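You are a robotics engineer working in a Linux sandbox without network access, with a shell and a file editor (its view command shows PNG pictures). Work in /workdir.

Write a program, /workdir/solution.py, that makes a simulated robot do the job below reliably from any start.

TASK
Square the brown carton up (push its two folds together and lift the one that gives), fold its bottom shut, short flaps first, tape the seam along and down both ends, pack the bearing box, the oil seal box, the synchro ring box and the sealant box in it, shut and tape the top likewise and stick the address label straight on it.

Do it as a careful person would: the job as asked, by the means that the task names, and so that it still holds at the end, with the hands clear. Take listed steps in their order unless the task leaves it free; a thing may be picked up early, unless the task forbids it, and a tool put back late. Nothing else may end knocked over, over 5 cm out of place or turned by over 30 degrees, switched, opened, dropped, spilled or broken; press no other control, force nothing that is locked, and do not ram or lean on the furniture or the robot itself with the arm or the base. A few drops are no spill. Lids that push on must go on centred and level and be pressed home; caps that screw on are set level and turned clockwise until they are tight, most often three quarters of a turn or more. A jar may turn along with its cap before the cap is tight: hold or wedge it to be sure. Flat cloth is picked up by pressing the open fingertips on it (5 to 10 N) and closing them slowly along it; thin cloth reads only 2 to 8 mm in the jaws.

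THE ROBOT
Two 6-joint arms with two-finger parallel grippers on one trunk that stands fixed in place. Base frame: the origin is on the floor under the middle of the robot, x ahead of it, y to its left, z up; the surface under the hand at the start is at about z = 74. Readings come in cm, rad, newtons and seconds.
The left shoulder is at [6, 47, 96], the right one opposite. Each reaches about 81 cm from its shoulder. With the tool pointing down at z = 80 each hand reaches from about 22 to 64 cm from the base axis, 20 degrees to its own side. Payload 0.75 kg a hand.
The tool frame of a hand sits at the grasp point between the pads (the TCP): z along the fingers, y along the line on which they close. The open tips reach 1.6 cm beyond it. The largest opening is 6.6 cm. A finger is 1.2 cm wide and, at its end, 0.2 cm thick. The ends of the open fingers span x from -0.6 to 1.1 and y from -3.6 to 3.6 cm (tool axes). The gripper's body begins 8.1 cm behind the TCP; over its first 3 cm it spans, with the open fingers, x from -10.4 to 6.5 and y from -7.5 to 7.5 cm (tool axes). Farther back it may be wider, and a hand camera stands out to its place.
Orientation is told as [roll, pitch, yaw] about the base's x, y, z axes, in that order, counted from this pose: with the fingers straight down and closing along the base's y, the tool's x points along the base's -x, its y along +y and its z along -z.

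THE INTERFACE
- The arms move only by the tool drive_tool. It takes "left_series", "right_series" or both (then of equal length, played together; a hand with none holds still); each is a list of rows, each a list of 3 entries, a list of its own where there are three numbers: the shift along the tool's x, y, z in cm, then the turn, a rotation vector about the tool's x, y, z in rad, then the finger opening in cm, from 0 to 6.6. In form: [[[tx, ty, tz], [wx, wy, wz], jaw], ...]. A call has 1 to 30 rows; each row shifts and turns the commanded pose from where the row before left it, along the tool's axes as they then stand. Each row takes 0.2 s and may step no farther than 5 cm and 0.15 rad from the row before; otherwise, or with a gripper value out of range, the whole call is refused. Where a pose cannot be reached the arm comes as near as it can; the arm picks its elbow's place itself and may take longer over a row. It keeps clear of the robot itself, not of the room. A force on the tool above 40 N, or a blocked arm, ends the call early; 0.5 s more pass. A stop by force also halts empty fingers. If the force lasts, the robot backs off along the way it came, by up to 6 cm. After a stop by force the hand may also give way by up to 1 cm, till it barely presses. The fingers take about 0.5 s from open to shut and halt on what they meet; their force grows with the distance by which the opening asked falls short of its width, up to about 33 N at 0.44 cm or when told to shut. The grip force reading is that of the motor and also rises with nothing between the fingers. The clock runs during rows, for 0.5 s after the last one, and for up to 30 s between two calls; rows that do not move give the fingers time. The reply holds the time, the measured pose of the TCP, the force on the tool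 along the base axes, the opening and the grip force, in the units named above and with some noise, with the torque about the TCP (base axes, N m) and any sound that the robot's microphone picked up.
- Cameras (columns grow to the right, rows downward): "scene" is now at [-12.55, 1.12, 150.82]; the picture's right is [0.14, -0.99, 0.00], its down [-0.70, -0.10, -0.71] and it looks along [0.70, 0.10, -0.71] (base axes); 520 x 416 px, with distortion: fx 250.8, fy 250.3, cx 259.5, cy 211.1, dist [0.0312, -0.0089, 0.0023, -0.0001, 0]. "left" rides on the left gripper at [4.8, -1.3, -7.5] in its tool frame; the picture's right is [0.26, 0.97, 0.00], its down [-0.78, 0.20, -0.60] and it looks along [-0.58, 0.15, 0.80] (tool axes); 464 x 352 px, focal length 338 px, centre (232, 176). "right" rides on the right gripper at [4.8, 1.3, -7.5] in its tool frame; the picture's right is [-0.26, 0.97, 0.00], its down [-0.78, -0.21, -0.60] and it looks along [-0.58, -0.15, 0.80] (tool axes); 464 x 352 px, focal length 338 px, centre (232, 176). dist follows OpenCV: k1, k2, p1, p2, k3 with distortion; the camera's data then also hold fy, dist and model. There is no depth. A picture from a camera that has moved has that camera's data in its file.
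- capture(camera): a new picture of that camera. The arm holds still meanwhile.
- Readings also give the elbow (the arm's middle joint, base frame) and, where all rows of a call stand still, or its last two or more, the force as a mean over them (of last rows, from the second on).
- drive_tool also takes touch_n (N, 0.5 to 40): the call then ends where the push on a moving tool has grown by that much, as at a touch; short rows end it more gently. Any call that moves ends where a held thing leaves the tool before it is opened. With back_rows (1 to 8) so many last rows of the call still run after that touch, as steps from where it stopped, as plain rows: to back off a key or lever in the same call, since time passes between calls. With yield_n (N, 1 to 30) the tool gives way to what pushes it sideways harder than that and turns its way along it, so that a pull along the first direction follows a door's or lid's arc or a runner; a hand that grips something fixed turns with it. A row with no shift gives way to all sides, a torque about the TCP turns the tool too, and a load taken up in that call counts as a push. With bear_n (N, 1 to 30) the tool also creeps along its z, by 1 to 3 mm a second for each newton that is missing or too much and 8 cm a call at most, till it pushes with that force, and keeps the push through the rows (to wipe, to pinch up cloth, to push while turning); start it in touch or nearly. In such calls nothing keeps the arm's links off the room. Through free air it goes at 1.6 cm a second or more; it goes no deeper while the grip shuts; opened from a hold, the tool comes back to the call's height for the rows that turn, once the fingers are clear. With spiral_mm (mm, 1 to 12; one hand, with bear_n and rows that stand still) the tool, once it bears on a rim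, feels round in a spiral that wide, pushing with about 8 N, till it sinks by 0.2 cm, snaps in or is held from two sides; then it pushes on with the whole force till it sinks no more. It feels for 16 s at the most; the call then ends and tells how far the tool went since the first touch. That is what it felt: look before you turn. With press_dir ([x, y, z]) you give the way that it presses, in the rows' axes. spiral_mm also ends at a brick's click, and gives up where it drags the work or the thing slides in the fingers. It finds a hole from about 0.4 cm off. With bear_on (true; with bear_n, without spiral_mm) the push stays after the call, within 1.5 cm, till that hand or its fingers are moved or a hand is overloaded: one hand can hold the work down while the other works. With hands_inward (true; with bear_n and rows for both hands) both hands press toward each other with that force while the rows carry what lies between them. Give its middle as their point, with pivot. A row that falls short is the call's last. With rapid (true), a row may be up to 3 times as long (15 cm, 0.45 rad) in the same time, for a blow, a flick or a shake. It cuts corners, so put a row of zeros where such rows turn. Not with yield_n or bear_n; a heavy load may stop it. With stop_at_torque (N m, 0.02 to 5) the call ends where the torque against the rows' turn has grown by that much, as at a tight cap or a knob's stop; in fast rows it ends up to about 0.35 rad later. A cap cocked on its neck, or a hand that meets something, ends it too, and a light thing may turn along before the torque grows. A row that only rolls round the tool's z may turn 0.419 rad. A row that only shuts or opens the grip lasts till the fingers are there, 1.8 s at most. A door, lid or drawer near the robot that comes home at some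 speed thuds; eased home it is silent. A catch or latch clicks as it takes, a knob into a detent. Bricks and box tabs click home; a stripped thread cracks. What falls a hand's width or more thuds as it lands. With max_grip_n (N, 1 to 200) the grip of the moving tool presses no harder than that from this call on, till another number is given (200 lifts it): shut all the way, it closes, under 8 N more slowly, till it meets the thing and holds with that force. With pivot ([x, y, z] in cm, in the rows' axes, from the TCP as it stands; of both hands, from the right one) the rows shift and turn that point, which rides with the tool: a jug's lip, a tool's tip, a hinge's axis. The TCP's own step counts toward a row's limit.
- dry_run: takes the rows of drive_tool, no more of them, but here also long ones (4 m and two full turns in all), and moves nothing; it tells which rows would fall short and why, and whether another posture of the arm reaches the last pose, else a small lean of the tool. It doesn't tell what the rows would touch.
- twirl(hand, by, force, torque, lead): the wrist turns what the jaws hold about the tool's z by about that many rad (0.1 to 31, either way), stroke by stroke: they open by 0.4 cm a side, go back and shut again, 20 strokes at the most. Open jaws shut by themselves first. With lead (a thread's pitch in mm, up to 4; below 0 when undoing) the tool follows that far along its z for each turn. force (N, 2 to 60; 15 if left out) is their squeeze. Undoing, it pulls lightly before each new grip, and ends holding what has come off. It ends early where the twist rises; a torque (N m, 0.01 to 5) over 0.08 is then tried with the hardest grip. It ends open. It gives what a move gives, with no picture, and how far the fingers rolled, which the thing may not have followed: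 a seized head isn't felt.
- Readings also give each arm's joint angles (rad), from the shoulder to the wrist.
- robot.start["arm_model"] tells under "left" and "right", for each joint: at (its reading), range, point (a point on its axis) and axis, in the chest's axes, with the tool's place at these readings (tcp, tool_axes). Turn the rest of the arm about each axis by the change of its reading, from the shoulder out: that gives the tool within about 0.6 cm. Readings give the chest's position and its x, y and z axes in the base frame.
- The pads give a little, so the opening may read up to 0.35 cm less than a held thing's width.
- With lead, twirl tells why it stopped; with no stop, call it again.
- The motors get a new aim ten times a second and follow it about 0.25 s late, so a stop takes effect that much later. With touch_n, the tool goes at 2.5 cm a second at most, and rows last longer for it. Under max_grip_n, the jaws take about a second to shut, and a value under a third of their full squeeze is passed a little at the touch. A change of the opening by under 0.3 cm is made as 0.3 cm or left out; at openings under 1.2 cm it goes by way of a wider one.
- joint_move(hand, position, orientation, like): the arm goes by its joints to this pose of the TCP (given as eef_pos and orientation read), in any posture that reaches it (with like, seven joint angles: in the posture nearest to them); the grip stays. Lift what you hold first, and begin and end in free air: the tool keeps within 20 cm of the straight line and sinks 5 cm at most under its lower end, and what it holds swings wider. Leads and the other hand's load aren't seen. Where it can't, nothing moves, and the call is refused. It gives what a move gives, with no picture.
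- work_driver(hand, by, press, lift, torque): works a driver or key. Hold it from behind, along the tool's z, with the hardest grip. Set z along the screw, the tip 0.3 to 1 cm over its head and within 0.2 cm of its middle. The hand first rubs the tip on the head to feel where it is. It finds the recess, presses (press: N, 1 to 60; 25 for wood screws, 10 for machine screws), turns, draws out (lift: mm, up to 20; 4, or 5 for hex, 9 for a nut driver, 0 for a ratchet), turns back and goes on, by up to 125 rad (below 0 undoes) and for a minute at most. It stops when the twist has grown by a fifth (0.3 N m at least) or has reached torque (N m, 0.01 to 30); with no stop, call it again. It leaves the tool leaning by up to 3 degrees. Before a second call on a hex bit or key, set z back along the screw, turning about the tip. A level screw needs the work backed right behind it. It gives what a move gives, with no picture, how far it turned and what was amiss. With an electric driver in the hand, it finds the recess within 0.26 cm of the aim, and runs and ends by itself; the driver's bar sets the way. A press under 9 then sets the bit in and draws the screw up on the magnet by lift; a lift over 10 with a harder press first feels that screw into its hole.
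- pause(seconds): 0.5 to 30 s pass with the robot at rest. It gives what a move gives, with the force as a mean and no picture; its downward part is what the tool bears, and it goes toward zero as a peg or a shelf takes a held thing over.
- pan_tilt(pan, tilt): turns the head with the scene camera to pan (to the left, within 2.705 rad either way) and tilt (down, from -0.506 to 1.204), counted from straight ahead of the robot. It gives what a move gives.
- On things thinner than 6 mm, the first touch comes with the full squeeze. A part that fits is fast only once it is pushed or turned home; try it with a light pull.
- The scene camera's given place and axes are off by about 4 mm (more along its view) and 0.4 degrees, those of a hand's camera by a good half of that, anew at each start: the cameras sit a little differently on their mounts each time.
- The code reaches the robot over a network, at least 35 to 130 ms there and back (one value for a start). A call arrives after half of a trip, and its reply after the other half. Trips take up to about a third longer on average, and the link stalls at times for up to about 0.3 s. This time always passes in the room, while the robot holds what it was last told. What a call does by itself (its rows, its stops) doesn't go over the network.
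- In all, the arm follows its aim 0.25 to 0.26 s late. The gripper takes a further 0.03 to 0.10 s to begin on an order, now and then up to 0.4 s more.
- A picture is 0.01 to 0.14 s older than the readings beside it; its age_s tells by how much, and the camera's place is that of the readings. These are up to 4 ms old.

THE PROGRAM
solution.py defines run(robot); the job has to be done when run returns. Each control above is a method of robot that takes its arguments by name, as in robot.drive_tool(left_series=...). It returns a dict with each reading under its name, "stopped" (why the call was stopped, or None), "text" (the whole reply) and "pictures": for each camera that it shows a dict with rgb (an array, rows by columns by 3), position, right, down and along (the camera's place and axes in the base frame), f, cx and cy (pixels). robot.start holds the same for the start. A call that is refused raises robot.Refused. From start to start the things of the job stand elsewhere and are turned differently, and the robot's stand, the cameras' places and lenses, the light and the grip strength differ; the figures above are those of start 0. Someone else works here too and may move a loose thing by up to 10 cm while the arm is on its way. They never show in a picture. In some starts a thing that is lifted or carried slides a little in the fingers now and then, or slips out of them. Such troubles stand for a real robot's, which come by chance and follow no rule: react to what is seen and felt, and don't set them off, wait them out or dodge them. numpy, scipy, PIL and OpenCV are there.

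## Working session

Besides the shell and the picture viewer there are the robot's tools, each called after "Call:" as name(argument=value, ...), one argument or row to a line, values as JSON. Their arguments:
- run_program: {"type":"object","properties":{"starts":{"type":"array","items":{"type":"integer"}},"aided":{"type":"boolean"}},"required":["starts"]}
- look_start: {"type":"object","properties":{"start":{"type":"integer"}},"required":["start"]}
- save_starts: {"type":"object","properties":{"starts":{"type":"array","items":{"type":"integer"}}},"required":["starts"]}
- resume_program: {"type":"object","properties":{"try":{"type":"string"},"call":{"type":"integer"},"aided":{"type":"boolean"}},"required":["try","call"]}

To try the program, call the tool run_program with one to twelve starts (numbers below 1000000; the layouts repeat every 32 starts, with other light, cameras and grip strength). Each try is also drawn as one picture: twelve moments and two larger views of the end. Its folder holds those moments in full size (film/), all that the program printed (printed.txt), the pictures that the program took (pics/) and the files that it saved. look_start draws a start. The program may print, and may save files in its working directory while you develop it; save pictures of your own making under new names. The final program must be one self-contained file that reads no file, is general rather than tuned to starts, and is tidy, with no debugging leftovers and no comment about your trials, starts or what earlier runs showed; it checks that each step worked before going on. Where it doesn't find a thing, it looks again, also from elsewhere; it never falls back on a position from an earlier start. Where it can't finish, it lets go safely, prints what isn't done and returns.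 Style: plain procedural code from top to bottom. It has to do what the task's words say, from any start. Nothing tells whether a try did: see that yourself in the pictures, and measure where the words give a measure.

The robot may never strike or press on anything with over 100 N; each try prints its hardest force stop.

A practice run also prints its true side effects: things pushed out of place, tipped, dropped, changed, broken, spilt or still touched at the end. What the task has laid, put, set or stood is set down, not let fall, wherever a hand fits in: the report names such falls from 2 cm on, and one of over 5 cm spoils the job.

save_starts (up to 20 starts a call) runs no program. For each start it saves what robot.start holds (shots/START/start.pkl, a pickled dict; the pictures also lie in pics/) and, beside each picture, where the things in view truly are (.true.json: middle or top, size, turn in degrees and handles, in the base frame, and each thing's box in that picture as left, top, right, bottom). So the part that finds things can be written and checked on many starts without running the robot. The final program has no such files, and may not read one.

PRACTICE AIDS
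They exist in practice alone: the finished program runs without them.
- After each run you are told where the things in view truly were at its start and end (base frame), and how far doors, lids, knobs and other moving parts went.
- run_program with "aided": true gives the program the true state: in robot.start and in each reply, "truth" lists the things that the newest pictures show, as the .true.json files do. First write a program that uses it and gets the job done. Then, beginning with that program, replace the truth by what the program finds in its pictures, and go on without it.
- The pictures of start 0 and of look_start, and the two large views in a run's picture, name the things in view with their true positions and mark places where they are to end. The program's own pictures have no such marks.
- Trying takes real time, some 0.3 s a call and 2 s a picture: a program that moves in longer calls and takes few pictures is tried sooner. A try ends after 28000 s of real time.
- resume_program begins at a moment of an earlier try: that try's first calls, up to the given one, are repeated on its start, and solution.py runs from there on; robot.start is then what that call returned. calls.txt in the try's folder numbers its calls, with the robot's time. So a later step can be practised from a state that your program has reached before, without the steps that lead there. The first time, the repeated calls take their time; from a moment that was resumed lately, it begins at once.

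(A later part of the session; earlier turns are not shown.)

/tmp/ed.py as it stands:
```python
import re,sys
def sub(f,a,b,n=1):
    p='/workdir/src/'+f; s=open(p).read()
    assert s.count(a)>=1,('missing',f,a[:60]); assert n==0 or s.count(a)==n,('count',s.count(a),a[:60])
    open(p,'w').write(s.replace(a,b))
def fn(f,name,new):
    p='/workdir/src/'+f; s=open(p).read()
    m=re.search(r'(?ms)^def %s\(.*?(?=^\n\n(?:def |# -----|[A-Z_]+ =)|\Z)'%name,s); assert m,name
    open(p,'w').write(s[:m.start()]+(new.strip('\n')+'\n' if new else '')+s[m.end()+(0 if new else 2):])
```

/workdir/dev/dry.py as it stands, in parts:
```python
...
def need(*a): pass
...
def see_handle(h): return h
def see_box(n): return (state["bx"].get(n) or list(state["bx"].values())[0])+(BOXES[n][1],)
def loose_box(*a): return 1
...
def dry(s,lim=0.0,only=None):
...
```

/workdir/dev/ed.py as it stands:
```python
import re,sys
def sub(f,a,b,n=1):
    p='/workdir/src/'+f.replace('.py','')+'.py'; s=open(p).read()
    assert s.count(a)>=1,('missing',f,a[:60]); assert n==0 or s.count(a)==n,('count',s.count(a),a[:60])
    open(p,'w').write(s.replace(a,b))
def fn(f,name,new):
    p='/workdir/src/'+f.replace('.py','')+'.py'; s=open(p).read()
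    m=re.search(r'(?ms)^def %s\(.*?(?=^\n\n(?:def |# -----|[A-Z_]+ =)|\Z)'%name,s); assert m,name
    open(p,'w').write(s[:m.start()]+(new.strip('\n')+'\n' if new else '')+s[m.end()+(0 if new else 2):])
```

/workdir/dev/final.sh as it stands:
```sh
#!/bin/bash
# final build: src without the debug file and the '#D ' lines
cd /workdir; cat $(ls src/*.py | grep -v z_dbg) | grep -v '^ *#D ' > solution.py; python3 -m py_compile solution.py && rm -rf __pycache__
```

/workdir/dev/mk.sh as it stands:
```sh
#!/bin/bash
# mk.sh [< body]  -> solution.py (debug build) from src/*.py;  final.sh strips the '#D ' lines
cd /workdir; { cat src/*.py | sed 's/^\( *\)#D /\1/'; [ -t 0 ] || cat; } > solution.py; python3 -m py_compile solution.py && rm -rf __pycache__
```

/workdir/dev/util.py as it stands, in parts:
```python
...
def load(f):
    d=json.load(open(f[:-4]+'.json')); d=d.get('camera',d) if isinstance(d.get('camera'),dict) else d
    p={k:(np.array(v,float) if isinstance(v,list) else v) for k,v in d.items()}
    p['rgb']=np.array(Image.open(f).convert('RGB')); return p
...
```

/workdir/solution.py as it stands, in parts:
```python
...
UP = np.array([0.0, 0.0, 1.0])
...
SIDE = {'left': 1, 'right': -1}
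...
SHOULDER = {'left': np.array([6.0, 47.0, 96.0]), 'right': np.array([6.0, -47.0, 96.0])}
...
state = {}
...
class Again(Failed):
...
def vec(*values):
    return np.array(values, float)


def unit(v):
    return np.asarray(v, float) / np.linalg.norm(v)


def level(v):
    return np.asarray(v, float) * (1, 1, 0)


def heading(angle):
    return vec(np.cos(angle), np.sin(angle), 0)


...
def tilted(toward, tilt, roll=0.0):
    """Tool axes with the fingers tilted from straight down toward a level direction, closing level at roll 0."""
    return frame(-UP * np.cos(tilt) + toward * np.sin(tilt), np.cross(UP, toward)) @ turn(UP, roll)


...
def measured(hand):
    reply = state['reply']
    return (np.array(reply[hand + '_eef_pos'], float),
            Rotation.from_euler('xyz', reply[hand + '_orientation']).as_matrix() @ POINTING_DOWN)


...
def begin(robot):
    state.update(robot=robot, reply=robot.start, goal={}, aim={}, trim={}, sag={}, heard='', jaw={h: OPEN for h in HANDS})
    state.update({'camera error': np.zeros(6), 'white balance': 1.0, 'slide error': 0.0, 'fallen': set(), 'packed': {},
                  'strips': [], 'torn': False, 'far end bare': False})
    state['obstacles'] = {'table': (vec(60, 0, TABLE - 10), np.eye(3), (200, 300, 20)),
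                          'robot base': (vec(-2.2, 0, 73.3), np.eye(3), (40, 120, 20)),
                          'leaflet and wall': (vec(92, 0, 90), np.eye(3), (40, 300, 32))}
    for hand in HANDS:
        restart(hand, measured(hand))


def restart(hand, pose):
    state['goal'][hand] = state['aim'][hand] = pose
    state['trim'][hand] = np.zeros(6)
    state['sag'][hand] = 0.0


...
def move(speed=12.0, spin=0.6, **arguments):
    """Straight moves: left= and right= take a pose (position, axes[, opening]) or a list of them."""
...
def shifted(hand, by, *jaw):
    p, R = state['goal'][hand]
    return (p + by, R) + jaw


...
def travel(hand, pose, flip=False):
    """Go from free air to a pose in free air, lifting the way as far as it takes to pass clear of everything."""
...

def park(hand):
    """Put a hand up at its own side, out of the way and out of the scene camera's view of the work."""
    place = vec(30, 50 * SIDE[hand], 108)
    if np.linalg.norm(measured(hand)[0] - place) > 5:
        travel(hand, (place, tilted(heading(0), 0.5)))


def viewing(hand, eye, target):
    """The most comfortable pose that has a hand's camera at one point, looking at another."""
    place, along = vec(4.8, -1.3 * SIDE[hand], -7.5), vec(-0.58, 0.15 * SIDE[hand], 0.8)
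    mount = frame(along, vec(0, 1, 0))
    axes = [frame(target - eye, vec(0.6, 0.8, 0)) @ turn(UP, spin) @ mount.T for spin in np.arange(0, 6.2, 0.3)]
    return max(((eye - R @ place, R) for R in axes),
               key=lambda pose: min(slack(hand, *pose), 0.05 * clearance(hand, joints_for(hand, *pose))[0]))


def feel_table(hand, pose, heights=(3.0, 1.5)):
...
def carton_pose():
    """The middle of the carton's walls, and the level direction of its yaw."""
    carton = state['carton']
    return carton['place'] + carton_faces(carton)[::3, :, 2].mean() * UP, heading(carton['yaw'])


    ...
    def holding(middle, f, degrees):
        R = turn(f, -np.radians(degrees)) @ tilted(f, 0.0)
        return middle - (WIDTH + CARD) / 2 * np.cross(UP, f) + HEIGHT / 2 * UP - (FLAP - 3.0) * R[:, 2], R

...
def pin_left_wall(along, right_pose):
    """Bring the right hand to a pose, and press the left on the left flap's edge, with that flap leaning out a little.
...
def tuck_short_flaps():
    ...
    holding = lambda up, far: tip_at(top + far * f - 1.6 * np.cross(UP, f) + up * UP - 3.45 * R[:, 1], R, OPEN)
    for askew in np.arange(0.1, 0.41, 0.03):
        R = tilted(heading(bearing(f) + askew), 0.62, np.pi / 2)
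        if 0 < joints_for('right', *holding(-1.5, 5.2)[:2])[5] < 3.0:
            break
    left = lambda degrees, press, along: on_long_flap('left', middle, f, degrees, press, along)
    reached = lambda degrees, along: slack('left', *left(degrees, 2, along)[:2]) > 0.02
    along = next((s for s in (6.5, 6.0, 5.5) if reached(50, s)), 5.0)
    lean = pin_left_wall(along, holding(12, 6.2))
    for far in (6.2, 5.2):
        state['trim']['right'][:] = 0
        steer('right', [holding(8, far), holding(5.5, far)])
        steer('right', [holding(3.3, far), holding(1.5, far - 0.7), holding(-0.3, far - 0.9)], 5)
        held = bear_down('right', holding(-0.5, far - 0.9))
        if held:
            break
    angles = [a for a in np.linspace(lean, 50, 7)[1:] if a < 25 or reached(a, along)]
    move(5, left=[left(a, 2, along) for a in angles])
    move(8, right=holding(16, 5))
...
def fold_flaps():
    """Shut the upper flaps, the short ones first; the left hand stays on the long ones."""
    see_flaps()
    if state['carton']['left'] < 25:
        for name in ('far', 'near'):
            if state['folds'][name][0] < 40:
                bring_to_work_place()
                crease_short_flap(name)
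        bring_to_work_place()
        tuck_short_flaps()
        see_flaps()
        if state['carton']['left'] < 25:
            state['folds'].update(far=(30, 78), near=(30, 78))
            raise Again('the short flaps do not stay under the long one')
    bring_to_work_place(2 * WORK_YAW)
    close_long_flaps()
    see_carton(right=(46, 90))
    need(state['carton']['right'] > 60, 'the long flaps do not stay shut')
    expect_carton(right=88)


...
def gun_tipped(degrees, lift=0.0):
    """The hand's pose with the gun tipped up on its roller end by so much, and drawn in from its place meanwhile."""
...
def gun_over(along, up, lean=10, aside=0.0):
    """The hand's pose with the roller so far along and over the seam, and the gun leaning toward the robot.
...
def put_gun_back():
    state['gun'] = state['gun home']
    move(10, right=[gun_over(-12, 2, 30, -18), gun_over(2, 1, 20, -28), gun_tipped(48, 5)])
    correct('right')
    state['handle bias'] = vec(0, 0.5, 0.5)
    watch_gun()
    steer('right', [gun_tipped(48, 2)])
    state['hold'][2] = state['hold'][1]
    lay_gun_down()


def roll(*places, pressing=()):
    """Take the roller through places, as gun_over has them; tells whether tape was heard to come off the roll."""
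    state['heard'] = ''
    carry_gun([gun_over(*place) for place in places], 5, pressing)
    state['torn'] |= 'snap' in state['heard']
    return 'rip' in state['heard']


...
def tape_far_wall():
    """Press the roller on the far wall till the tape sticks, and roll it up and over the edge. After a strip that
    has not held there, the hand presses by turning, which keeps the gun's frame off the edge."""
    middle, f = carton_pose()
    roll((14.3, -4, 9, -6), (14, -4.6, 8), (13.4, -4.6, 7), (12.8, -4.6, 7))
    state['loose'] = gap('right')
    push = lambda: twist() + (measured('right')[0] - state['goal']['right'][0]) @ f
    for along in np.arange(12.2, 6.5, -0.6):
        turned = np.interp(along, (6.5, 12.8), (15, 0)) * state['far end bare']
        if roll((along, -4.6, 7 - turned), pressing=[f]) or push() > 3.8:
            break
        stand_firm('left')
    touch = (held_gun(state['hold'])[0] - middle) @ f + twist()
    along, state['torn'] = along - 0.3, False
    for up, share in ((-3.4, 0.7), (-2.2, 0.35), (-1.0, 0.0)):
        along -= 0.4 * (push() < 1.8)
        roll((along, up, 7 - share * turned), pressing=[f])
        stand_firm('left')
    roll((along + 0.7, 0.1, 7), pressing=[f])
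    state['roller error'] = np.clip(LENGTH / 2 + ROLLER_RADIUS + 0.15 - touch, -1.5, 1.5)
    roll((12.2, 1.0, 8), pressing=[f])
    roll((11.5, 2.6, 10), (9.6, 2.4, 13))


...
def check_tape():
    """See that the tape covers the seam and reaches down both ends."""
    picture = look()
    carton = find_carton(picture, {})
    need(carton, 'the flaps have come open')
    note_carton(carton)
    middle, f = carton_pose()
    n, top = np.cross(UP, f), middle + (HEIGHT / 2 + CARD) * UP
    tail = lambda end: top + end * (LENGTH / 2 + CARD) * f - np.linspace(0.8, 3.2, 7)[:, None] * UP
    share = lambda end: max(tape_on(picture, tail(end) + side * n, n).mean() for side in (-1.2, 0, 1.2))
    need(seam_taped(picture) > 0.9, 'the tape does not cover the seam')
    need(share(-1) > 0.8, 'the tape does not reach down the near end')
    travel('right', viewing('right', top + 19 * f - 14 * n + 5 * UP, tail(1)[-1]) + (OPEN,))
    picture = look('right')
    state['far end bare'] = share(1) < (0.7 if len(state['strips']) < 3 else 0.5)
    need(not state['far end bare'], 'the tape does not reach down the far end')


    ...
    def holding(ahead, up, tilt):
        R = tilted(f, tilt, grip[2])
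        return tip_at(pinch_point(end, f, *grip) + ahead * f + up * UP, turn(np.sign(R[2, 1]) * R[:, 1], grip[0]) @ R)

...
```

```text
truly, parts that move: brown carton left bottom flap turns from 90 (shut) to 0 (open) degrees: 0 at the start, 0 to 101.4 on the way, 89.7 at the end; brown carton left wall turns from 90 (shut) to 0 (open) degrees: 2 at the start, 2 to 135.1 on the way, 90 at the end; brown carton front bottom flap turns from 90 (shut) to 0 (open) degrees: 0 at the start, -12.2 to 90.3 on the way, 90 at the end; brown carton left top flap turns from 90 (shut) to 0 (open) degrees: 0 at the start, -1.4 to 121.6 on the way, 89.7 at the end; brown carton front top flap turns from 90 (shut) to 0 (open) degrees: 0 at the start, -59.2 to 89.9 on the way, 89.9 at the end; brown carton back bottom flap turns from 90 (shut) to 0 (open) degrees: 0 at the start, -3.6 to 90.4 on the way, 90 at the end; brown carton back wall turns from 90 (shut) to 0 (open) degrees: 178 at the start, 45 to 178 on the way, 90 at the end; brown carton back top flap turns from 90 (shut) to 0 (open) degrees: 0 at the start, -35.4 to 90.4 on the way, 89.9 at the end
Now finding the things
Now making way for the carton
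Now squaring the carton up
Now standing it bottom up
Now keeping the board in its place
Now shutting and taping its bottom
Now turning it over
Now opening its top
Now packing the bearing box
Now packing the oil seal box
Now packing the synchro ring box
Now packing the sealant box
Now shutting and taping its top
Now putting the label on
Now pressing the label down
Now seeing the board in its place
The job is done.

start 189: the program ran to its end; ended at 1080 s after 882 calls; force stops 3, the hardest at 45 N; side effects: none; picture: runs/102_start189/film.png
truly, at the start (base frame, cm): brown carton middle [44.0, -9.0, 74.2], turned -85.0 degrees; bearing box middle [37.6, 14.8, 76.0], turned -58.0 degrees; brown carton inside top [39.6, -9.3, 81.8], turned -85.0 degrees; oil seal box middle [33.3, 23.4, 75.9], turned -67.0 degrees; synchro ring box middle [49.9, 21.5, 76.4], turned -65.0 degrees; sealant box middle [44.9, 29.7, 76.3], turned 30.0 degrees; address label middle [65.0, 9.4, 81.5], turned -84.0 degrees; brown carton left bottom flap middle [35.2, -6.2, 74.8], turned to 0.0 degrees (shut 90.0, open 0.0); brown carton front bottom flap middle [35.2, -9.7, 74.2], turned to 0.0 degrees (shut 90.0, open 0.0); brown carton left wall middle [43.7, -5.5, 74.8], turned to 2.0 degrees (shut 90.0, open 0.0); order board middle [42.8, 23.1, 74.4], turned -62.0 degrees; brown carton back bottom flap middle [36.4, -24.7, 75.1], turned to 0.0 degrees (shut 90.0, open 0.0); brown carton left top flap middle [52.2, -4.7, 74.8], turned to 0.0 degrees (shut 90.0, open 0.0); brown carton back wall middle [45.3, -23.9, 75.1], turned to 178.0 degrees (shut 90.0, open 0.0); brown carton front top flap middle [52.9, -8.2, 74.2], turned to 0.0 degrees (shut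 90.0, open 0.0); brown carton back top flap middle [54.1, -23.1, 75.1], turned to 0.0 degrees (shut 90.0, open 0.0)
truly, at the end (base frame, cm): brown carton middle [40.4, -3.3, 79.2], turned 1.0 degrees; sealant box middle [38.2, -10.9, 78.2], turned -2.0 degrees; address label middle [40.0, -11.0, 84.5], turned -85.0 degrees; red tape gun middle [42.8, -46.2, 76.9], turned -16.0 degrees; needle bearing middle [54.0, 61.0, 76.2], turned -13.0 degrees; brown carton back top flap middle [40.9, -14.8, 84.3], turned to 90.0 degrees (shut 90.0, open 0.0); blue-ringed gear middle [54.0, 69.5, 76.2], turned -2.0 degrees; order board middle [42.8, 23.1, 74.4], turned -62.0 degrees
truly, parts that move: brown carton left bottom flap turns from 90 (shut) to 0 (open) degrees: 0 at the start, 0 to 107.8 on the way, 89.7 at the end; brown carton front bottom flap turns from 90 (shut) to 0 (open) degrees: 0 at the start, -11.3 to 90.1 on the way, 90 at the end; brown carton left wall turns from 90 (shut) to 0 (open) degrees: 2 at the start, 2 to 135.1 on the way, 89.2 at the end; brown carton back bottom flap turns from 90 (shut) to 0 (open) degrees: 0 at the start, -8.3 to 90.4 on the way, 90 at the end; brown carton left top flap turns from 90 (shut) to 0 (open) degrees: 0 at the start, 0 to 118.9 on the way, 89.8 at the end; brown carton back wall turns from 90 (shut) to 0 (open) degrees: 178 at the start, 45 to 178 on the way, 90.8 at the end; brown carton front top flap turns from 90 (shut) to 0 (open) degrees: 0 at the start, -55.7 to 90.2 on the way, 90.1 at the end; brown carton back top flap turns from 90 (shut) to 0 (open) degrees: 0 at the start, -37.7 to 90.4 on the way, 90 at the end
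Now finding the things
Now making way for the carton
Now squaring the carton up
Now standing it bottom up
Now keeping the board in its place
Now shutting and taping its bottom
Now turning it over
Now opening its top
Now packing the bearing box
Now packing the oil seal box
Now packing the synchro ring box
Once more, as the synchro ring box is not as it seemed from afar
Now packing the sealant box
Now shutting and taping its top
Now putting the label on
Now pressing the label down
Now seeing the board in its place
The job is done.

start 190: the simulator could not run this start; take another
```

```bash
cd /workdir
python3 - <<'E'
import json,numpy as np,glob,os
from PIL import Image,ImageDraw
def pics(s): 
    return sorted((int(os.path.basename(f).split('_')[0]),os.path.basename(f).split('_')[1][:-4],f) for f in glob.glob('runs/102_start%d/pics/*.png'%s))
def proj(j,p):
    d=np.array([j['right'],j['down'],j['along']])@(np.array(p)-j['position']); return j['cx']+j['f']*d[0]/d[2], j['cy']+j['f']*d[1]/d[2]
def tile(s,e,c,w):
    n,cam,f=e; p=Image.open(f).convert('RGB')
    if cam=='scene':
        x,y=proj(json.load(open(f[:-4]+'.json')),c); p=p.crop((int(x-w),int(y-w*.78),int(x+w),int(y+w*.78)))
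    p=p.resize((232,180),Image.LANCZOS); ImageDraw.Draw(p).text((3,3),'%d #%d'%(s,n),fill=(255,255,0)); return p
rows=[]
P=[e for e in pics(173) if e[1]=='scene']; print([e[0] for e in P if e[0]>800]); rows.append([tile(173,e,(40,-10,85),95) for e in P[-8:-2]])
P=[e for e in pics(174) if e[1]=='right']; F=[e for e in P if (lambda j:j['along'][0]<-0.2 and j['along'][2]>-0.6 and j['position'][0]>54)(json.load(open(e[2][:-4]+'.json')))]; rows.append([tile(174,e,0,0) for e in F[:6]])
P=pics(182); rows.append([tile(182,e,(35,5,90),150) for e in P[-6:]])
P=pics(186); print([(e[0],e[1][0]) for e in P[-14:]]); rows.append([tile(186,e,(35,-35,85),140) for e in P[-13:-7]]); rows.append([tile(186,e,(35,-35,85),140) for e in P[-7:-1]])
im=Image.new('RGB',(232*6,180*len(rows)))
for r,row in enumerate(rows):
    for c,p in enumerate(row): im.paste(p,(232*c,180*r))
im.save('/tmp/s4.png')
E
tail -22 runs/102_start182/calls.txt | tr '\n' ';' | cut -c1-900; echo; grep -n -i 'stop' runs/102_start186/calls.txt | head -5
```

```text
[807, 811, 821, 824, 843, 847, 866, 869, 878, 882, 903, 904, 907, 928, 929, 933, 963, 966, 970, 991, 992, 995, 1016, 1017, 1021, 1052, 1055, 1057, 1066, 1070, 1091, 1092, 1095, 1116, 1117, 1121, 1152, 1155, 1157, 1166, 1170, 1191, 1192, 1195, 1216, 1217, 1221, 1252, 1255, 1259, 1280, 1281, 1284, 1305, 1306, 1310, 1341]
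[(806, 's'), (809, 's'), (819, 'r'), (823, 'r'), (824, 's'), (851, 's'), (888, 'r'), (898, 's'), (901, 's'), (903, 's'), (907, 's'), (909, 's'), (911, 's'), (913, 's')]
601 744.7 s joint_move;602 746.5 s drive_tool;603 746.5 s capture;604 748.0 s drive_tool;605 748.7 s drive_tool;606 749.7 s drive_tool;607 750.7 s drive_tool;608 751.4 s drive_tool;609 752.2 s drive_tool;610 752.9 s drive_tool;611 753.9 s drive_tool;612 754.8 s drive_tool;613 756.0 s drive_tool;614 757.6 s drive_tool;615 758.9 s drive_tool;616 761.7 s drive_tool;617 763.1 s drive_tool;618 764.3 s drive_tool;619 766.0 s drive_tool;620 767.4 s drive_tool;621 768.9 s drive_tool;622 769.8 s drive_tool;
```

View /tmp/s4.png

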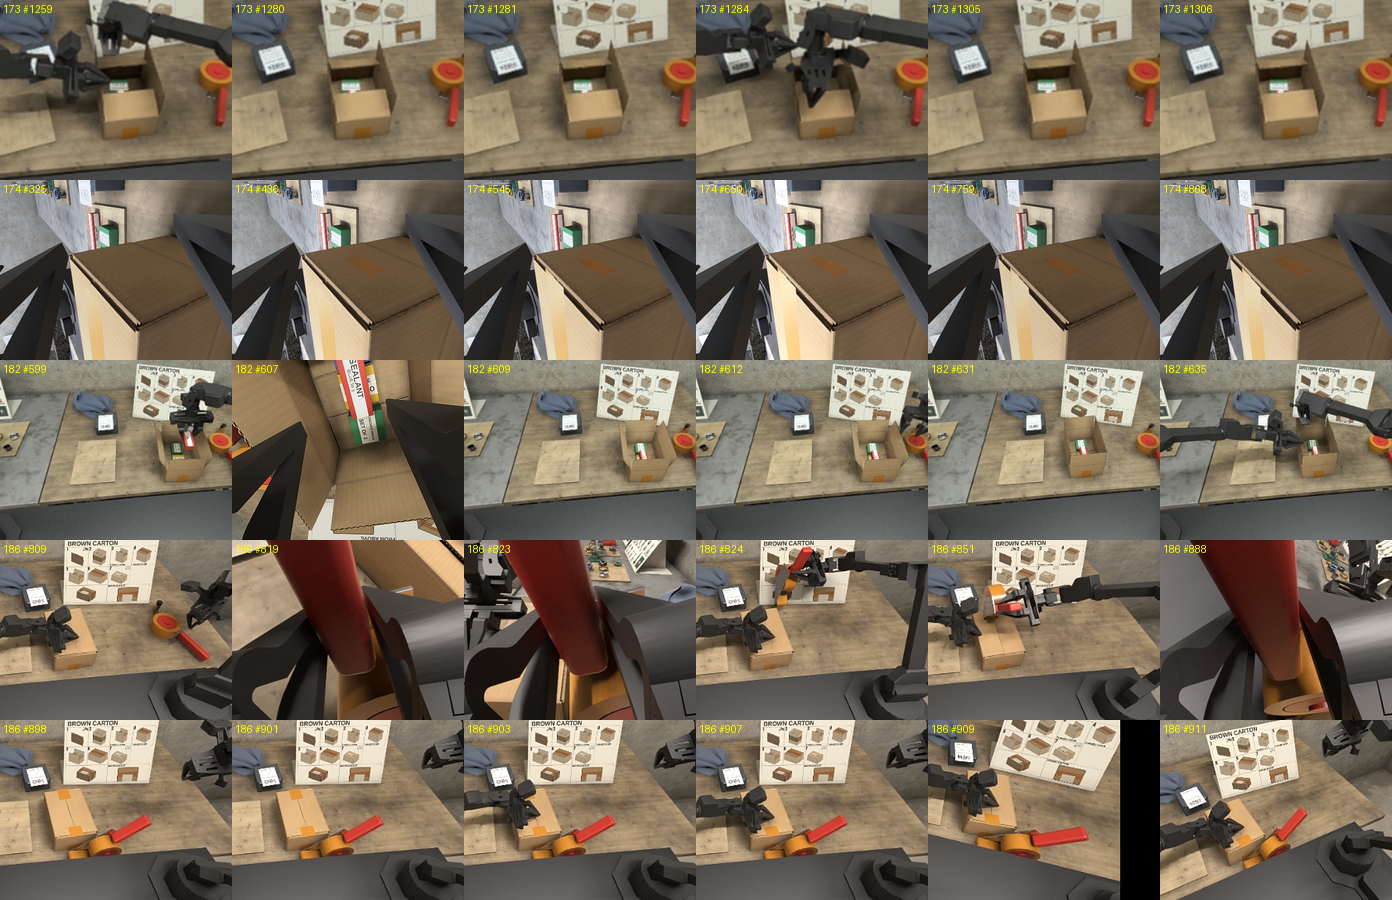

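```bash
cd /workdir; python3 - <<'E'
exec(open('/workdir/dev/ed.py').read())
fn('a_core','park','''
def park(hand):
    """Put a hand up at its own side, out of the way and out of the scene camera's view of the work. Where the robot
    finds no way there, the hand first draws straight back toward its shoulder."""
    place = vec(30, 50 * SIDE[hand], 108)
    for tries_left in reversed(range(4)):
        try:
            if np.linalg.norm(measured(hand)[0] - place) > 5:
                travel(hand, (place, tilted(heading(0), 0.5)))
            return
        except Again:
            if not tries_left:
                raise
            restart(hand, measured(hand))
            move(8, **{hand: shifted(hand, 7 * unit(level(SHOULDER[hand] - measured(hand)[0])))})
''')
sub('a_core',"'torn': False, 'far end bare': False})","'torn': False, 'bare far ends': 0, 'missed tucks': 0})")
sub('d_flaps',"""far finger has landed too near the hinge to push its flap down, it tries nearer to the edge.\"\"\"""","""far finger has landed too near the hinge to push its flap down, it tries nearer to the edge. After a tuck that has
    not worked, it begins elsewhere.\"\"\"""")
sub('d_flaps',"""    lean = pin_left_wall(along, holding(12, 6.2))
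    for far in (6.2, 5.2):
""","""    lean = pin_left_wall(along, holding(12, 6.2))
    for far in ((6.2, 5.2), (7.3, 6.2, 5.2), (5.2, 4.3))[state['missed tucks'] % 3]:
""")
sub('d_flaps',"""            state['folds'].update(far=(30, 78), near=(30, 78))
""","""            state['folds'].update(far=(30, 78), near=(30, 78))
            state['missed tucks'] += 1
""")
sub('e_tape',"""    state['gun'] = state['gun home']
    move(10, right=[gun_over(-12, 2, 30, -18), gun_over(2, 1, 20, -28), gun_tipped(48, 5)])
""","""    \"\"\"Take the gun back to its place; where it catches on the way, lift it clear and go on.\"\"\"
    state['gun'] = state['gun home']
    p, R = gun_tipped(48, 5)
    move(10, right=[gun_over(-12, 2, 30, -18), gun_over(2, 1, 20, -28), (p, R)])
    for _ in range(3):
        if np.linalg.norm(measured('right')[0] - p) > 8:
            restart('right', measured('right'))
            move(5, right=shifted('right', 7 * UP))
            move(8, right=[(p + 4 * UP, R), (p, R)])
""")
sub('e_tape',"""has not held there, the hand presses by turning, which keeps the gun's frame off the edge.\"\"\"
    middle, f = carton_pose()
    roll((14.3, -4, 9, -6), (14, -4.6, 8), (13.4, -4.6, 7), (12.8, -4.6, 7))
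""","""has not held there, the hand presses by turning, which keeps the gun's frame off the edge; after more, it also
    begins higher up and presses harder.\"\"\"
    middle, f = carton_pose()
    more = np.clip(state['bare far ends'] - 1, 0, 2)
    low, firm = -4.6 + 0.8 * more, 3.8 + 0.5 * more
    roll((14.3, -4, 9, -6), (14, low, 8), (13.4, low, 7), (12.8, low, 7))
""")
sub('e_tape',"""(15, 0)) * state['far end bare']
        if roll((along, -4.6, 7 - turned), pressing=[f]) or push() > 3.8:""","""(15, 0)) * (state['bare far ends'] > 0)
        if roll((along, low, 7 - turned), pressing=[f]) or push() > firm:""")
sub('e_tape',"for up, share in ((-3.4, 0.7), (-2.2, 0.35), (-1.0, 0.0)):","for up, share in zip(np.linspace(low, -1.0, 4)[1:], (0.7, 0.35, 0.0)):")
sub('e_tape',"""    state['far end bare'] = share(1) < (0.7 if len(state['strips']) < 3 else 0.5)
    need(not state['far end bare'], 'the tape""","""    bare = share(1) < (0.7 if len(state['strips']) < 3 else 0.5)
    state['bare far ends'] = state['bare far ends'] + 1 if bare else 0
    need(not bare, 'the tape""")
E
dev/final.sh; grep -c "far end bare" solution.py; diff /tmp/sol_101.py solution.py | grep -c '^>'; cp solution.py /tmp/sol_103.py
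cat > /tmp/q.py <<'E'
src=open('/workdir/dev/dry.py').read()
i=src.index('def see_box(n)'); print(src[i:][:1500])
E
python3 /tmp/q.py | tail -22
```

```text
0
36
def find_label(p,z,reg,yaw=0): return vec(reg[0],reg[1],z),heading(yaw)
def see_held_label(h,al): return tip(h)+4*al,bearing(al)
def seek(w,f,*a): return f(None)
def gap(h): return 2.2 if state.get('gg') is None else state['gg']
_squeeze=squeeze
def squeeze(*a): _squeeze(*a); return True
_sb=slide_board
def see_board(): pass
def slide_board(sh):
    _sb(sh)
    for n in ['board']+list(BOXES): o=state['obstacles'][n]; state['obstacles'][n]=(o[0]+sh,)+o[1:]
    for n in state['bx']: state['bx'][n]=(state['bx'][n][0]+sh,state['bx'][n][1])
_relay=relay
def relay(n,top,yaw,size):
    sp=relay_spot(); _relay(n,top,yaw,size); state['bx'][n]=(sp+BOXES[n][1][2]*UP,bearing(state['goal']['left'][1][:,0])*0+0.3)
_raise=raise_tube
def raise_tube(A,u,d): _raise(A,u,d)
_jm=joint_move
def joint_move(h,q):
    q0=joints(h); c=clearance(h,q0+(q-q0)*np.linspace(0.15,0.85,12)[:,None]).min(); state['clr']=min(state.get('clr',9),c); _jm(h,q)
def park(h): travel(h,(vec(30,50*SIDE[h],108),tilted(heading(0),.5)))
STEPS=[('way',make_way),('sq',square_up),('stand',stand_up),('fold',fold_flaps),('take',take_gun),('lay',lay_tape),('back',put_gun_back),('park',lambda:[park(h) for h in HANDS]),('tip',tip_on_end),('upr',set_upright),('splay',ready_for_packing)]+[('p%d'%i,lamb
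```

```bash
cd /workdir; dev/mk.sh </dev/null; timeout 22 python3 -u dev/dry.py 2>&1 | grep -v '^Now' | cut -c1-160 | head -5; dev/final.sh; cmp solution.py /tmp/sol_103.py && echo final
```

```text
0 | [ 41.2 -11. ]
1 | [ 41.2 -11. ]
final
```

Call:
run_program(
  starts=[193,196,199,202,205,208,211,214,217,220,223],
)

```text
start 193: the program ran to its end; ended at 1253 s after 988 calls; force stops 4, the hardest at 45 N; side effects: none; picture: runs/103_start193/film.png
truly, at the start (base frame, cm): brown carton middle [42.1, -7.0, 74.2], turned -75.0 degrees; bearing box middle [42.1, 18.5, 76.0], turned -5.0 degrees; brown carton inside top [37.8, -8.2, 81.8], turned -75.0 degrees; oil seal box middle [32.6, 20.3, 75.9], turned -14.0 degrees; synchro ring box middle [44.2, 32.3, 76.4], turned -12.0 degrees; sealant box middle [34.7, 33.3, 76.3], turned 83.0 degrees; address label middle [58.0, 22.0, 81.5], turned -86.0 degrees; brown carton left bottom flap middle [33.0, -5.9, 74.8], turned to 0.0 degrees (shut 90.0, open 0.0); brown carton front bottom flap middle [33.6, -9.3, 74.2], turned to 0.0 degrees (shut 90.0, open 0.0); brown carton left wall middle [41.2, -3.6, 74.8], turned to 2.0 degrees (shut 90.0, open 0.0); brown carton back bottom flap middle [37.5, -23.8, 75.1], turned to 0.0 degrees (shut 90.0, open 0.0); order board middle [38.7, 27.6, 74.4], turned -9.0 degrees; brown carton back wall middle [46.1, -21.5, 75.1], turned to 178.0 degrees (shut 90.0, open 0.0); brown carton left top flap middle [49.4, -1.4, 74.8], turned to 0.0 degrees (shut 90.0, open 0.0); brown carton front top flap middle [50.7, -4.7, 74.2], turned to 0.0 degrees (shut 90.0, open 0.0); brown carton back top flap middle [54.7, -19.1, 75.1], turned to 0.0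 degrees (shut 90.0, open 0.0)
truly, at the end (base frame, cm): brown carton middle [40.5, -3.5, 79.2], turned 5.0 degrees; sealant box middle [38.8, -11.8, 78.2], turned 3.0 degrees; address label middle [39.8, -10.5, 84.5], turned -83.0 degrees; red tape gun middle [46.6, -41.3, 76.9], turned -4.0 degrees; order board middle [38.7, 27.6, 74.4], turned -9.0 degrees; needle bearing middle [54.0, 66.0, 76.2], turned -13.0 degrees; brown carton back top flap middle [41.6, -15.0, 84.3], turned to 90.0 degrees (shut 90.0, open 0.0); brown carton left top flap middle [33.9, -11.8, 83.9], turned to 89.8 degrees (shut 90.0, open 0.0)
truly, parts that move: brown carton left bottom flap turns from 90 (shut) to 0 (open) degrees: 0 at the start, 0 to 113.8 on the way, 89.7 at the end; brown carton front bottom flap turns from 90 (shut) to 0 (open) degrees: 0 at the start, -13.2 to 90.3 on the way, 90 at the end; brown carton left wall turns from 90 (shut) to 0 (open) degrees: 2 at the start, 2 to 135.1 on the way, 89.4 at the end; brown carton back bottom flap turns from 90 (shut) to 0 (open) degrees: 0 at the start, -8.5 to 90.4 on the way, 90 at the end; brown carton back wall turns from 90 (shut) to 0 (open) degrees: 178 at the start, 45 to 178 on the way, 90.6 at the end; brown carton left top flap turns from 90 (shut) to 0 (open) degrees: 0 at the start, 0 to 115.2 on the way, 89.8 at the end; brown carton front top flap turns from 90 (shut) to 0 (open) degrees: 0 at the start, -61.7 to 90.2 on the way, 90.1 at the end; brown carton back top flap turns from 90 (shut) to 0 (open) degrees: 0 at the start, -37.9 to 90.3 on the way, 90 at the end
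Now finding the things
Now making way for the carton
Now squaring the carton up
Now standing it bottom up
Now keeping the board in its place
Now shutting and taping its bottom
Once more, as the tape does not reach down the near end
Now turning it over
Now opening its top
Now packing the bearing box
Now packing the oil seal box
Now packing the synchro ring box
Now packing the sealant box
Now shutting and taping its top
Now putting the label on
Now pressing the label down
Now seeing the board in its place
The job is done.

start 196: the program ran to its end; ended at 1339 s after 1052 calls; force stops 3, the hardest at 48 N; side effects: none; picture: runs/103_start196/film.png
truly, at the start (base frame, cm): brown carton middle [41.4, -11.0, 74.2], turned -65.0 degrees; bearing box middle [51.9, 18.4, 76.0], turned 25.0 degrees; brown carton inside top [37.4, -12.9, 81.8], turned -65.0 degrees; oil seal box middle [42.9, 15.3, 75.9], turned 16.0 degrees; synchro ring box middle [47.0, 31.5, 76.4], turned 18.0 degrees; sealant box middle [38.2, 27.6, 76.3], turned 113.0 degrees; address label middle [64.0, 8.7, 81.5], turned -92.0 degrees; brown carton left bottom flap middle [32.3, -11.5, 74.8], turned to 0.0 degrees (shut 90.0, open 0.0); brown carton front bottom flap middle [33.4, -14.8, 74.2], turned to 0.0 degrees (shut 90.0, open 0.0); brown carton left wall middle [39.9, -7.9, 74.8], turned to 2.0 degrees (shut 90.0, open 0.0); brown carton back bottom flap middle [39.8, -28.4, 75.1], turned to 0.0 degrees (shut 90.0, open 0.0); brown carton back wall middle [47.8, -24.6, 75.1], turned to 178.0 degrees (shut 90.0, open 0.0); brown carton left top flap middle [47.6, -4.2, 74.8], turned to 0.0 degrees (shut 90.0, open 0.0); brown carton front top flap middle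 [49.5, -7.3, 74.2], turned to 0.0 degrees (shut 90.0, open 0.0); order board middle [44.4, 24.7, 74.4], turned 21.0 degrees; brown carton back top flap middle [55.9, -20.8, 75.1], turned to 0.0 degrees (shut 90.0, open 0.0)
truly, at the end (base frame, cm): brown carton middle [39.4, -2.9, 79.2], turned 5.0 degrees; sealant box middle [37.5, -10.0, 78.2], turned -173.0 degrees; address label middle [38.7, -9.9, 84.5], turned -86.0 degrees; red tape gun middle [43.5, -46.1, 76.9], turned -3.0 degrees; needle bearing middle [54.0, 61.0, 76.2], turned -13.0 degrees; brown carton back top flap middle [40.4, -14.4, 84.3], turned to 90.0 degrees (shut 90.0, open 0.0); blue-ringed gear middle [54.0, 69.5, 76.2], turned -2.0 degrees; order board middle [44.4, 24.7, 74.4], turned 21.0 degrees
truly, parts that move: brown carton left bottom flap turns from 90 (shut) to 0 (open) degrees: 0 at the start, 0 to 103.9 on the way, 89.7 at the end; brown carton front bottom flap turns from 90 (shut) to 0 (open) degrees: 0 at the start, -9.1 to 90.3 on the way, 90 at the end; brown carton left wall turns from 90 (shut) to 0 (open) degrees: 2 at the start, 2 to 135.1 on the way, 90 at the end; brown carton back bottom flap turns from 90 (shut) to 0 (open) degrees: 0 at the start, -6.7 to 90.3 on the way, 90 at the end; brown carton back wall turns from 90 (shut) to 0 (open) degrees: 178 at the start, 45 to 178 on the way, 90 at the end; brown carton left top flap turns from 90 (shut) to 0 (open) degrees: 0 at the start, -0.9 to 117.8 on the way, 90 at the end; brown carton front top flap turns from 90 (shut) to 0 (open) degrees: 0 at the start, -57.7 to 90.3 on the way, 90.3 at the end; brown carton back top flap turns from 90 (shut) to 0 (open) degrees: 0 at the start, -38.9 to 90.4 on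 the way, 90 at the end
Now finding the things
Now making way for the carton
Now squaring the carton up
Now standing it bottom up
Now keeping the board in its place
Now shutting and taping its bottom
Now turning it over
Now opening its top
Now packing the bearing box
Now packing the oil seal box
Now packing the synchro ring box
Now packing the sealant box
Now shutting and taping its top
Once more, as the tape does not reach down the near end
Once more, as the tape does not reach down the near end
Now putting the label on
Now pressing the label down
Now seeing the board in its place
The job is done.

start 199: the program ran to its end; ended at 1139 s after 888 calls; force stops 2, the hardest at 42 N; side effects: none; picture: runs/103_start199/film.png
truly, at the start (base frame, cm): bearing box middle [35.9, 32.1, 76.0], turned 179.0 degrees; brown carton inside top [28.8, -5.5, 81.8], turned -91.0 degrees; oil seal box middle [45.4, 30.9, 75.9], turned 170.0 degrees; synchro ring box middle [34.6, 18.2, 76.4], turned 172.0 degrees; sealant box middle [44.2, 17.8, 76.3], turned -93.0 degrees; address label middle [58.7, 9.4, 81.5], turned -94.0 degrees; order board middle [39.9, 23.2, 74.4], turned 175.0 degrees; brown carton left wall middle [33.3, -2.1, 74.8], turned to 2.0 degrees (shut 90.0, open 0.0); brown carton back wall middle [33.1, -20.6, 75.1], turned to 178.0 degrees (shut 90.0, open 0.0); brown carton front top flap middle [42.1, -5.7, 74.2], turned to 0.0 degrees (shut 90.0, open 0.0); brown carton left top flap middle [41.8, -2.2, 74.8], turned to 0.0 degrees (shut 90.0, open 0.0); brown carton front bottom flap middle [24.4, -5.5, 74.2], turned to 0.0 degrees (shut 90.0, open 0.0); brown carton left bottom flap middle [24.8, -2.0, 74.8], turned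 to 0.0 degrees (shut 90.0, open 0.0); brown carton back top flap middle [41.9, -20.7, 75.1], turned to 0.0 degrees (shut 90.0, open 0.0); brown carton back bottom flap middle [24.2, -20.5, 75.1], turned to 0.0 degrees (shut 90.0, open 0.0); needle bearing middle [49.0, 61.0, 76.2], turned -13.0 degrees
truly, at the end (base frame, cm): brown carton middle [39.7, -3.5, 79.2], turned 5.0 degrees; sealant box middle [36.9, -10.9, 78.2], turned -176.0 degrees; address label middle [39.6, -10.8, 84.5], turned -85.0 degrees; red tape gun middle [40.5, -45.6, 76.9], turned 26.0 degrees; needle bearing middle [49.0, 61.0, 76.2], turned -13.0 degrees; blue-ringed gear middle [49.0, 69.5, 76.2], turned -2.0 degrees; order board middle [39.8, 23.6, 74.4], turned 175.0 degrees; mainshaft bearing middle [57.5, 61.0, 75.6], turned -90.0 degrees; brown carton back top flap middle [40.8, -15.0, 84.3], turned to 89.9 degrees (shut 90.0, open 0.0)
truly, parts that move: brown carton left wall turns from 90 (shut) to 0 (open) degrees: 2 at the start, 2 to 135.1 on the way, 89.9 at the end; brown carton back wall turns from 90 (shut) to 0 (open) degrees: 178 at the start, 45 to 178 on the way, 90.1 at the end; brown carton front top flap turns from 90 (shut) to 0 (open) degrees: 0 at the start, -60 to 90.2 on the way, 90.2 at the end; brown carton left top flap turns from 90 (shut) to 0 (open) degrees: 0 at the start, -0.5 to 122.2 on the way, 89.9 at the end; brown carton front bottom flap turns from 90 (shut) to 0 (open) degrees: 0 at the start, -9 to 90 on the way, 90 at the end; brown carton left bottom flap turns from 90 (shut) to 0 (open) degrees: 0 at the start, 0 to 100.8 on the way, 89.7 at the end; brown carton back top flap turns from 90 (shut) to 0 (open) degrees: 0 at the start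, -34.5 to 90.4 on the way, 89.9 at the end; brown carton back bottom flap turns from 90 (shut) to 0 (open) degrees: 0 at the start, -5.4 to 90.4 on the way, 90 at the end
Now finding the things
Now making way for the carton
Now squaring the carton up
Now standing it bottom up
Now keeping the board in its place
Now shutting and taping its bottom
Now turning it over
Now opening its top
Now packing the bearing box
Now packing the oil seal box
Now packing the synchro ring box
Now packing the sealant box
Now shutting and taping its top
Once more, as the far short flap does not go in
Now putting the label on
Now pressing the label down
Now seeing the board in its place
The job is done.

start 202: the program ran to its end; ended at 1056 s after 830 calls; force stops 2, the hardest at 42 N; side effects: none; picture: runs/103_start202/film.png
truly, at the start (base frame, cm): brown carton middle [44.9, -8.1, 74.2], turned -72.0 degrees; bearing box middle [39.0, 12.7, 76.0], turned -41.0 degrees; brown carton inside top [40.6, -9.4, 81.8], turned -72.0 degrees; oil seal box middle [32.4, 19.8, 75.9], turned -50.0 degrees; synchro ring box middle [48.9, 22.6, 76.4], turned -48.0 degrees; sealant box middle [41.8, 29.1, 76.3], turned 47.0 degrees; address label middle [63.9, 12.6, 81.5], turned -91.0 degrees; brown carton left bottom flap middle [35.7, -7.3, 74.8], turned to 0.0 degrees (shut 90.0, open 0.0); brown carton front bottom flap middle [36.4, -10.8, 74.2], turned to 0.0 degrees (shut 90.0, open 0.0); brown carton left wall middle [43.8, -4.7, 74.8], turned to 2.0 degrees (shut 90.0, open 0.0); brown carton back bottom flap middle [40.9, -25.1, 75.1], turned to 0.0 degrees (shut 90.0, open 0.0); brown carton back wall middle [49.4, -22.4, 75.1], turned to 178.0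 degrees (shut 90.0, open 0.0); brown carton left top flap middle [51.9, -2.2, 74.8], turned to 0.0 degrees (shut 90.0, open 0.0); brown carton front top flap middle [53.3, -5.4, 74.2], turned to 0.1 degrees (shut 90.0, open 0.0); brown carton back top flap middle [57.8, -19.7, 75.1], turned to -0.0 degrees (shut 90.0, open 0.0); order board middle [41.6, 22.1, 74.4], turned -45.0 degrees
truly, at the end (base frame, cm): brown carton middle [40.3, -2.7, 79.2], turned 10.0 degrees; sealant box middle [39.3, -10.7, 78.2], turned 12.0 degrees; address label middle [40.6, -10.1, 84.5], turned -83.0 degrees; red tape gun middle [45.7, -47.9, 76.9], turned 15.0 degrees; needle bearing middle [54.0, 61.0, 76.2], turned -13.0 degrees; blue-ringed gear middle [54.0, 69.5, 76.2], turned -2.0 degrees; brown carton back top flap middle [42.3, -14.1, 84.3], turned to 90.1 degrees (shut 90.0, open 0.0)
truly, parts that move: brown carton left bottom flap turns from 90 (shut) to 0 (open) degrees: 0 at the start, 0 to 106.7 on the way, 89.7 at the end; brown carton front bottom flap turns from 90 (shut) to 0 (open) degrees: 0 at the start, -12.2 to 90.3 on the way, 90 at the end; brown carton left wall turns from 90 (shut) to 0 (open) degrees: 2 at the start, 2 to 135.1 on the way, 89.9 at the end; brown carton back bottom flap turns from 90 (shut) to 0 (open) degrees: 0 at the start, -5.1 to 90.4 on the way, 90 at the end; brown carton back wall turns from 90 (shut) to 0 (open) degrees: 178 at the start, 45 to 178 on the way, 90.1 at the end; brown carton left top flap turns from 90 (shut) to 0 (open) degrees: 0 at the start, 0 to 121.6 on the way, 89.8 at the end; brown carton front top flap turns from 90 (shut) to 0 (open) degrees: 0.1 at the start, -58 to 90.3 on the way, 90.2 at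 the end; brown carton back top flap turns from 90 (shut) to 0 (open) degrees: -0 at the start, -36.8 to 90.4 on the way, 90.1 at the end
Now finding the things
Now making way for the carton
Now squaring the carton up
Now standing it bottom up
Now keeping the board in its place
Now shutting and taping its bottom
Now turning it over
Now opening its top
Now packing the bearing box
Now packing the oil seal box
Now packing the synchro ring box
Now packing the sealant box
Now shutting and taping its top
Now putting the label on
Now pressing the label down
Now seeing the board in its place
The job is done.

start 205: the program ran to its end; ended at 1454 s after 1152 calls; force stops 4, the hardest at 49 N; side effects: none; picture: runs/103_start205/film.png
truly, at the start (base frame, cm): brown carton middle [40.9, -8.8, 74.2], turned -83.0 degrees; bearing box middle [45.5, 15.4, 76.0], turned 16.0 degrees; brown carton inside top [36.5, -9.3, 81.8], turned -83.0 degrees; oil seal box middle [36.0, 13.8, 75.9], turned 7.0 degrees; synchro ring box middle [42.7, 29.2, 76.4], turned 9.0 degrees; sealant box middle [33.4, 26.7, 76.3], turned 104.0 degrees; address label middle [58.8, 12.1, 81.5], turned -73.0 degrees; brown carton left bottom flap middle [32.1, -6.4, 74.8], turned to 0.0 degrees (shut 90.0, open 0.0); brown carton front bottom flap middle [32.1, -9.9, 74.2], turned to 0.0 degrees (shut 90.0, open 0.0); brown carton left wall middle [40.5, -5.3, 74.8], turned to 2.0 degrees (shut 90.0, open 0.0); order board middle [39.1, 22.8, 74.4], turned 12.0 degrees; brown carton back bottom flap middle [34.0, -24.8, 75.1], turned to 0.0 degrees (shut 90.0, open 0.0); brown carton left top flap middle [48.9, -4.2, 74.8], turned to 0.0 degrees (shut 90.0, open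 0.0); brown carton front top flap middle [49.8, -7.6, 74.2], turned to 0.0 degrees (shut 90.0, open 0.0); brown carton back wall middle [42.8, -23.6, 75.1], turned to 178.0 degrees (shut 90.0, open 0.0); label feeder middle [61.3, 12.8, 77.7], turned -73.0 degrees
truly, at the end (base frame, cm): brown carton middle [39.9, -0.9, 79.2], turned 2.0 degrees; sealant box middle [37.1, -8.5, 78.2], turned 179.0 degrees; address label middle [39.2, -8.2, 84.5], turned -90.0 degrees; red tape gun middle [44.9, -43.7, 76.9], turned -26.0 degrees; needle bearing middle [54.0, 61.0, 76.2], turned -13.0 degrees; order board middle [39.1, 22.8, 74.4], turned 12.0 degrees; blue-ringed gear middle [54.0, 69.5, 76.2], turned -2.0 degrees
truly, parts that move: brown carton left bottom flap turns from 90 (shut) to 0 (open) degrees: 0 at the start, -0.9 to 96.9 on the way, 89.7 at the end; brown carton front bottom flap turns from 90 (shut) to 0 (open) degrees: 0 at the start, -17.2 to 90.3 on the way, 90 at the end; brown carton left wall turns from 90 (shut) to 0 (open) degrees: 2 at the start, 2 to 135 on the way, 89.1 at the end; brown carton back bottom flap turns from 90 (shut) to 0 (open) degrees: 0 at the start, -12.1 to 90.4 on the way, 90 at the end; brown carton left top flap turns from 90 (shut) to 0 (open) degrees: 0 at the start, -1.1 to 117.2 on the way, 89.9 at the end; brown carton front top flap turns from 90 (shut) to 0 (open) degrees: 0 at the start, -60.4 to 90.3 on the way, 90.2 at the end; brown carton back wall turns from 90 (shut) to 0 (open) degrees: 178 at the start, 45 to 178 on the way, 90.9 at the end; brown carton back top flap turns from 90 (shut) to 0 (open) degrees: 0 at the start, -39.3 to 90.4 on the way, 90.1 at the end
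Now finding the things
Now making way for the carton
Now squaring the carton up
Now standing it bottom up
Now keeping the board in its place
Now shutting and taping its bottom
Once more, as the short flaps do not stay under the long one
Now turning it over
Now opening its top
Now packing the bearing box
Now packing the oil seal box
Now packing the synchro ring box
Now packing the sealant box
Now shutting and taping its top
Once more, as the far short flap does not go in
Once more, as the tape does not reach down the near end
Now putting the label on
Now pressing the label down
Now seeing the board in its place
The job is done.

start 208: the program ran to its end; ended at 1190 s after 918 calls; force stops 3, the hardest at 43 N; side effects: none; picture: runs/103_start208/film.png
truly, at the start (base frame, cm): brown carton middle [40.1, -7.5, 74.2], turned -89.0 degrees; bearing box middle [33.1, 11.5, 76.0], turned -89.0 degrees; brown carton inside top [35.7, -7.6, 81.8], turned -89.0 degrees; oil seal box middle [33.8, 21.1, 75.9], turned -98.0 degrees; synchro ring box middle [47.1, 10.9, 76.4], turned -96.0 degrees; sealant box middle [47.0, 20.5, 76.3], turned -1.0 degrees; address label middle [65.6, 9.2, 81.5], turned -87.0 degrees; order board middle [41.8, 15.9, 74.4], turned -93.0 degrees; brown carton left bottom flap middle [31.6, -4.2, 74.8], turned to 0.0 degrees (shut 90.0, open 0.0); brown carton front bottom flap middle [31.3, -7.7, 74.2], turned to 0.0 degrees (shut 90.0, open 0.0); brown carton back bottom flap middle [31.6, -22.7, 75.1], turned to 0.0 degrees (shut 90.0, open 0.0); brown carton left wall middle [40.1, -4.0, 74.8], turned to 2.0 degrees (shut 90.0, open 0.0); brown carton back wall middle [40.5, -22.5, 75.1], turned to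 178.0 degrees (shut 90.0, open 0.0); brown carton left top flap middle [48.6, -3.8, 74.8], turned to 0.0 degrees (shut 90.0, open 0.0); brown carton front top flap middle [49.0, -7.3, 74.2], turned to 0.0 degrees (shut 90.0, open 0.0); brown carton back top flap middle [49.4, -22.3, 75.1], turned to 0.0 degrees (shut 90.0, open 0.0)
truly, at the end (base frame, cm): brown carton middle [40.4, -4.1, 79.2], turned 8.0 degrees; sealant box middle [39.1, -12.5, 78.2], turned 17.0 degrees; address label middle [40.5, -11.7, 84.5], turned -90.0 degrees; red tape gun middle [44.6, -46.7, 76.9], turned -4.0 degrees; needle bearing middle [54.0, 61.0, 76.2], turned -13.0 degrees; brown carton back top flap middle [42.0, -15.5, 84.3], turned to 89.8 degrees (shut 90.0, open 0.0); blue-ringed gear middle [54.0, 69.5, 76.2], turned -2.0 degrees; brown carton left top flap middle [34.1, -12.7, 83.9], turned to 90.0 degrees (shut 90.0, open 0.0)
truly, parts that move: brown carton left bottom flap turns from 90 (shut) to 0 (open) degrees: 0 at the start, -0.3 to 105.3 on the way, 89.7 at the end; brown carton front bottom flap turns from 90 (shut) to 0 (open) degrees: 0 at the start, -13.6 to 90.3 on the way, 90 at the end; brown carton back bottom flap turns from 90 (shut) to 0 (open) degrees: 0 at the start, -7.4 to 90.4 on the way, 90 at the end; brown carton left wall turns from 90 (shut) to 0 (open) degrees: 2 at the start, 2 to 135 on the way, 89.8 at the end; brown carton back wall turns from 90 (shut) to 0 (open) degrees: 178 at the start, 45 to 178 on the way, 90.2 at the end; brown carton left top flap turns from 90 (shut) to 0 (open) degrees: 0 at the start, 0 to 121.7 on the way, 90 at the end; brown carton front top flap turns from 90 (shut) to 0 (open) degrees: 0 at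 the start, -60.7 to 90.3 on the way, 90.3 at the end; brown carton back top flap turns from 90 (shut) to 0 (open) degrees: 0 at the start, -36.7 to 90.3 on the way, 89.8 at the end
Now finding the things
Now making way for the carton
Now squaring the carton up
Now standing it bottom up
Now keeping the board in its place
Now shutting and taping its bottom
Once more, as the far short flap does not go in
Now turning it over
Now opening its top
Now packing the bearing box
Now packing the oil seal box
Now packing the synchro ring box
Now packing the sealant box
Now shutting and taping its top
Now putting the label on
Now pressing the label down
Now seeing the board in its place
The job is done.

start 211: the program ran to its end; ended at 1164 s after 896 calls; force stops 4, the hardest at 44 N; side effects: none; picture: runs/103_start211/film.png
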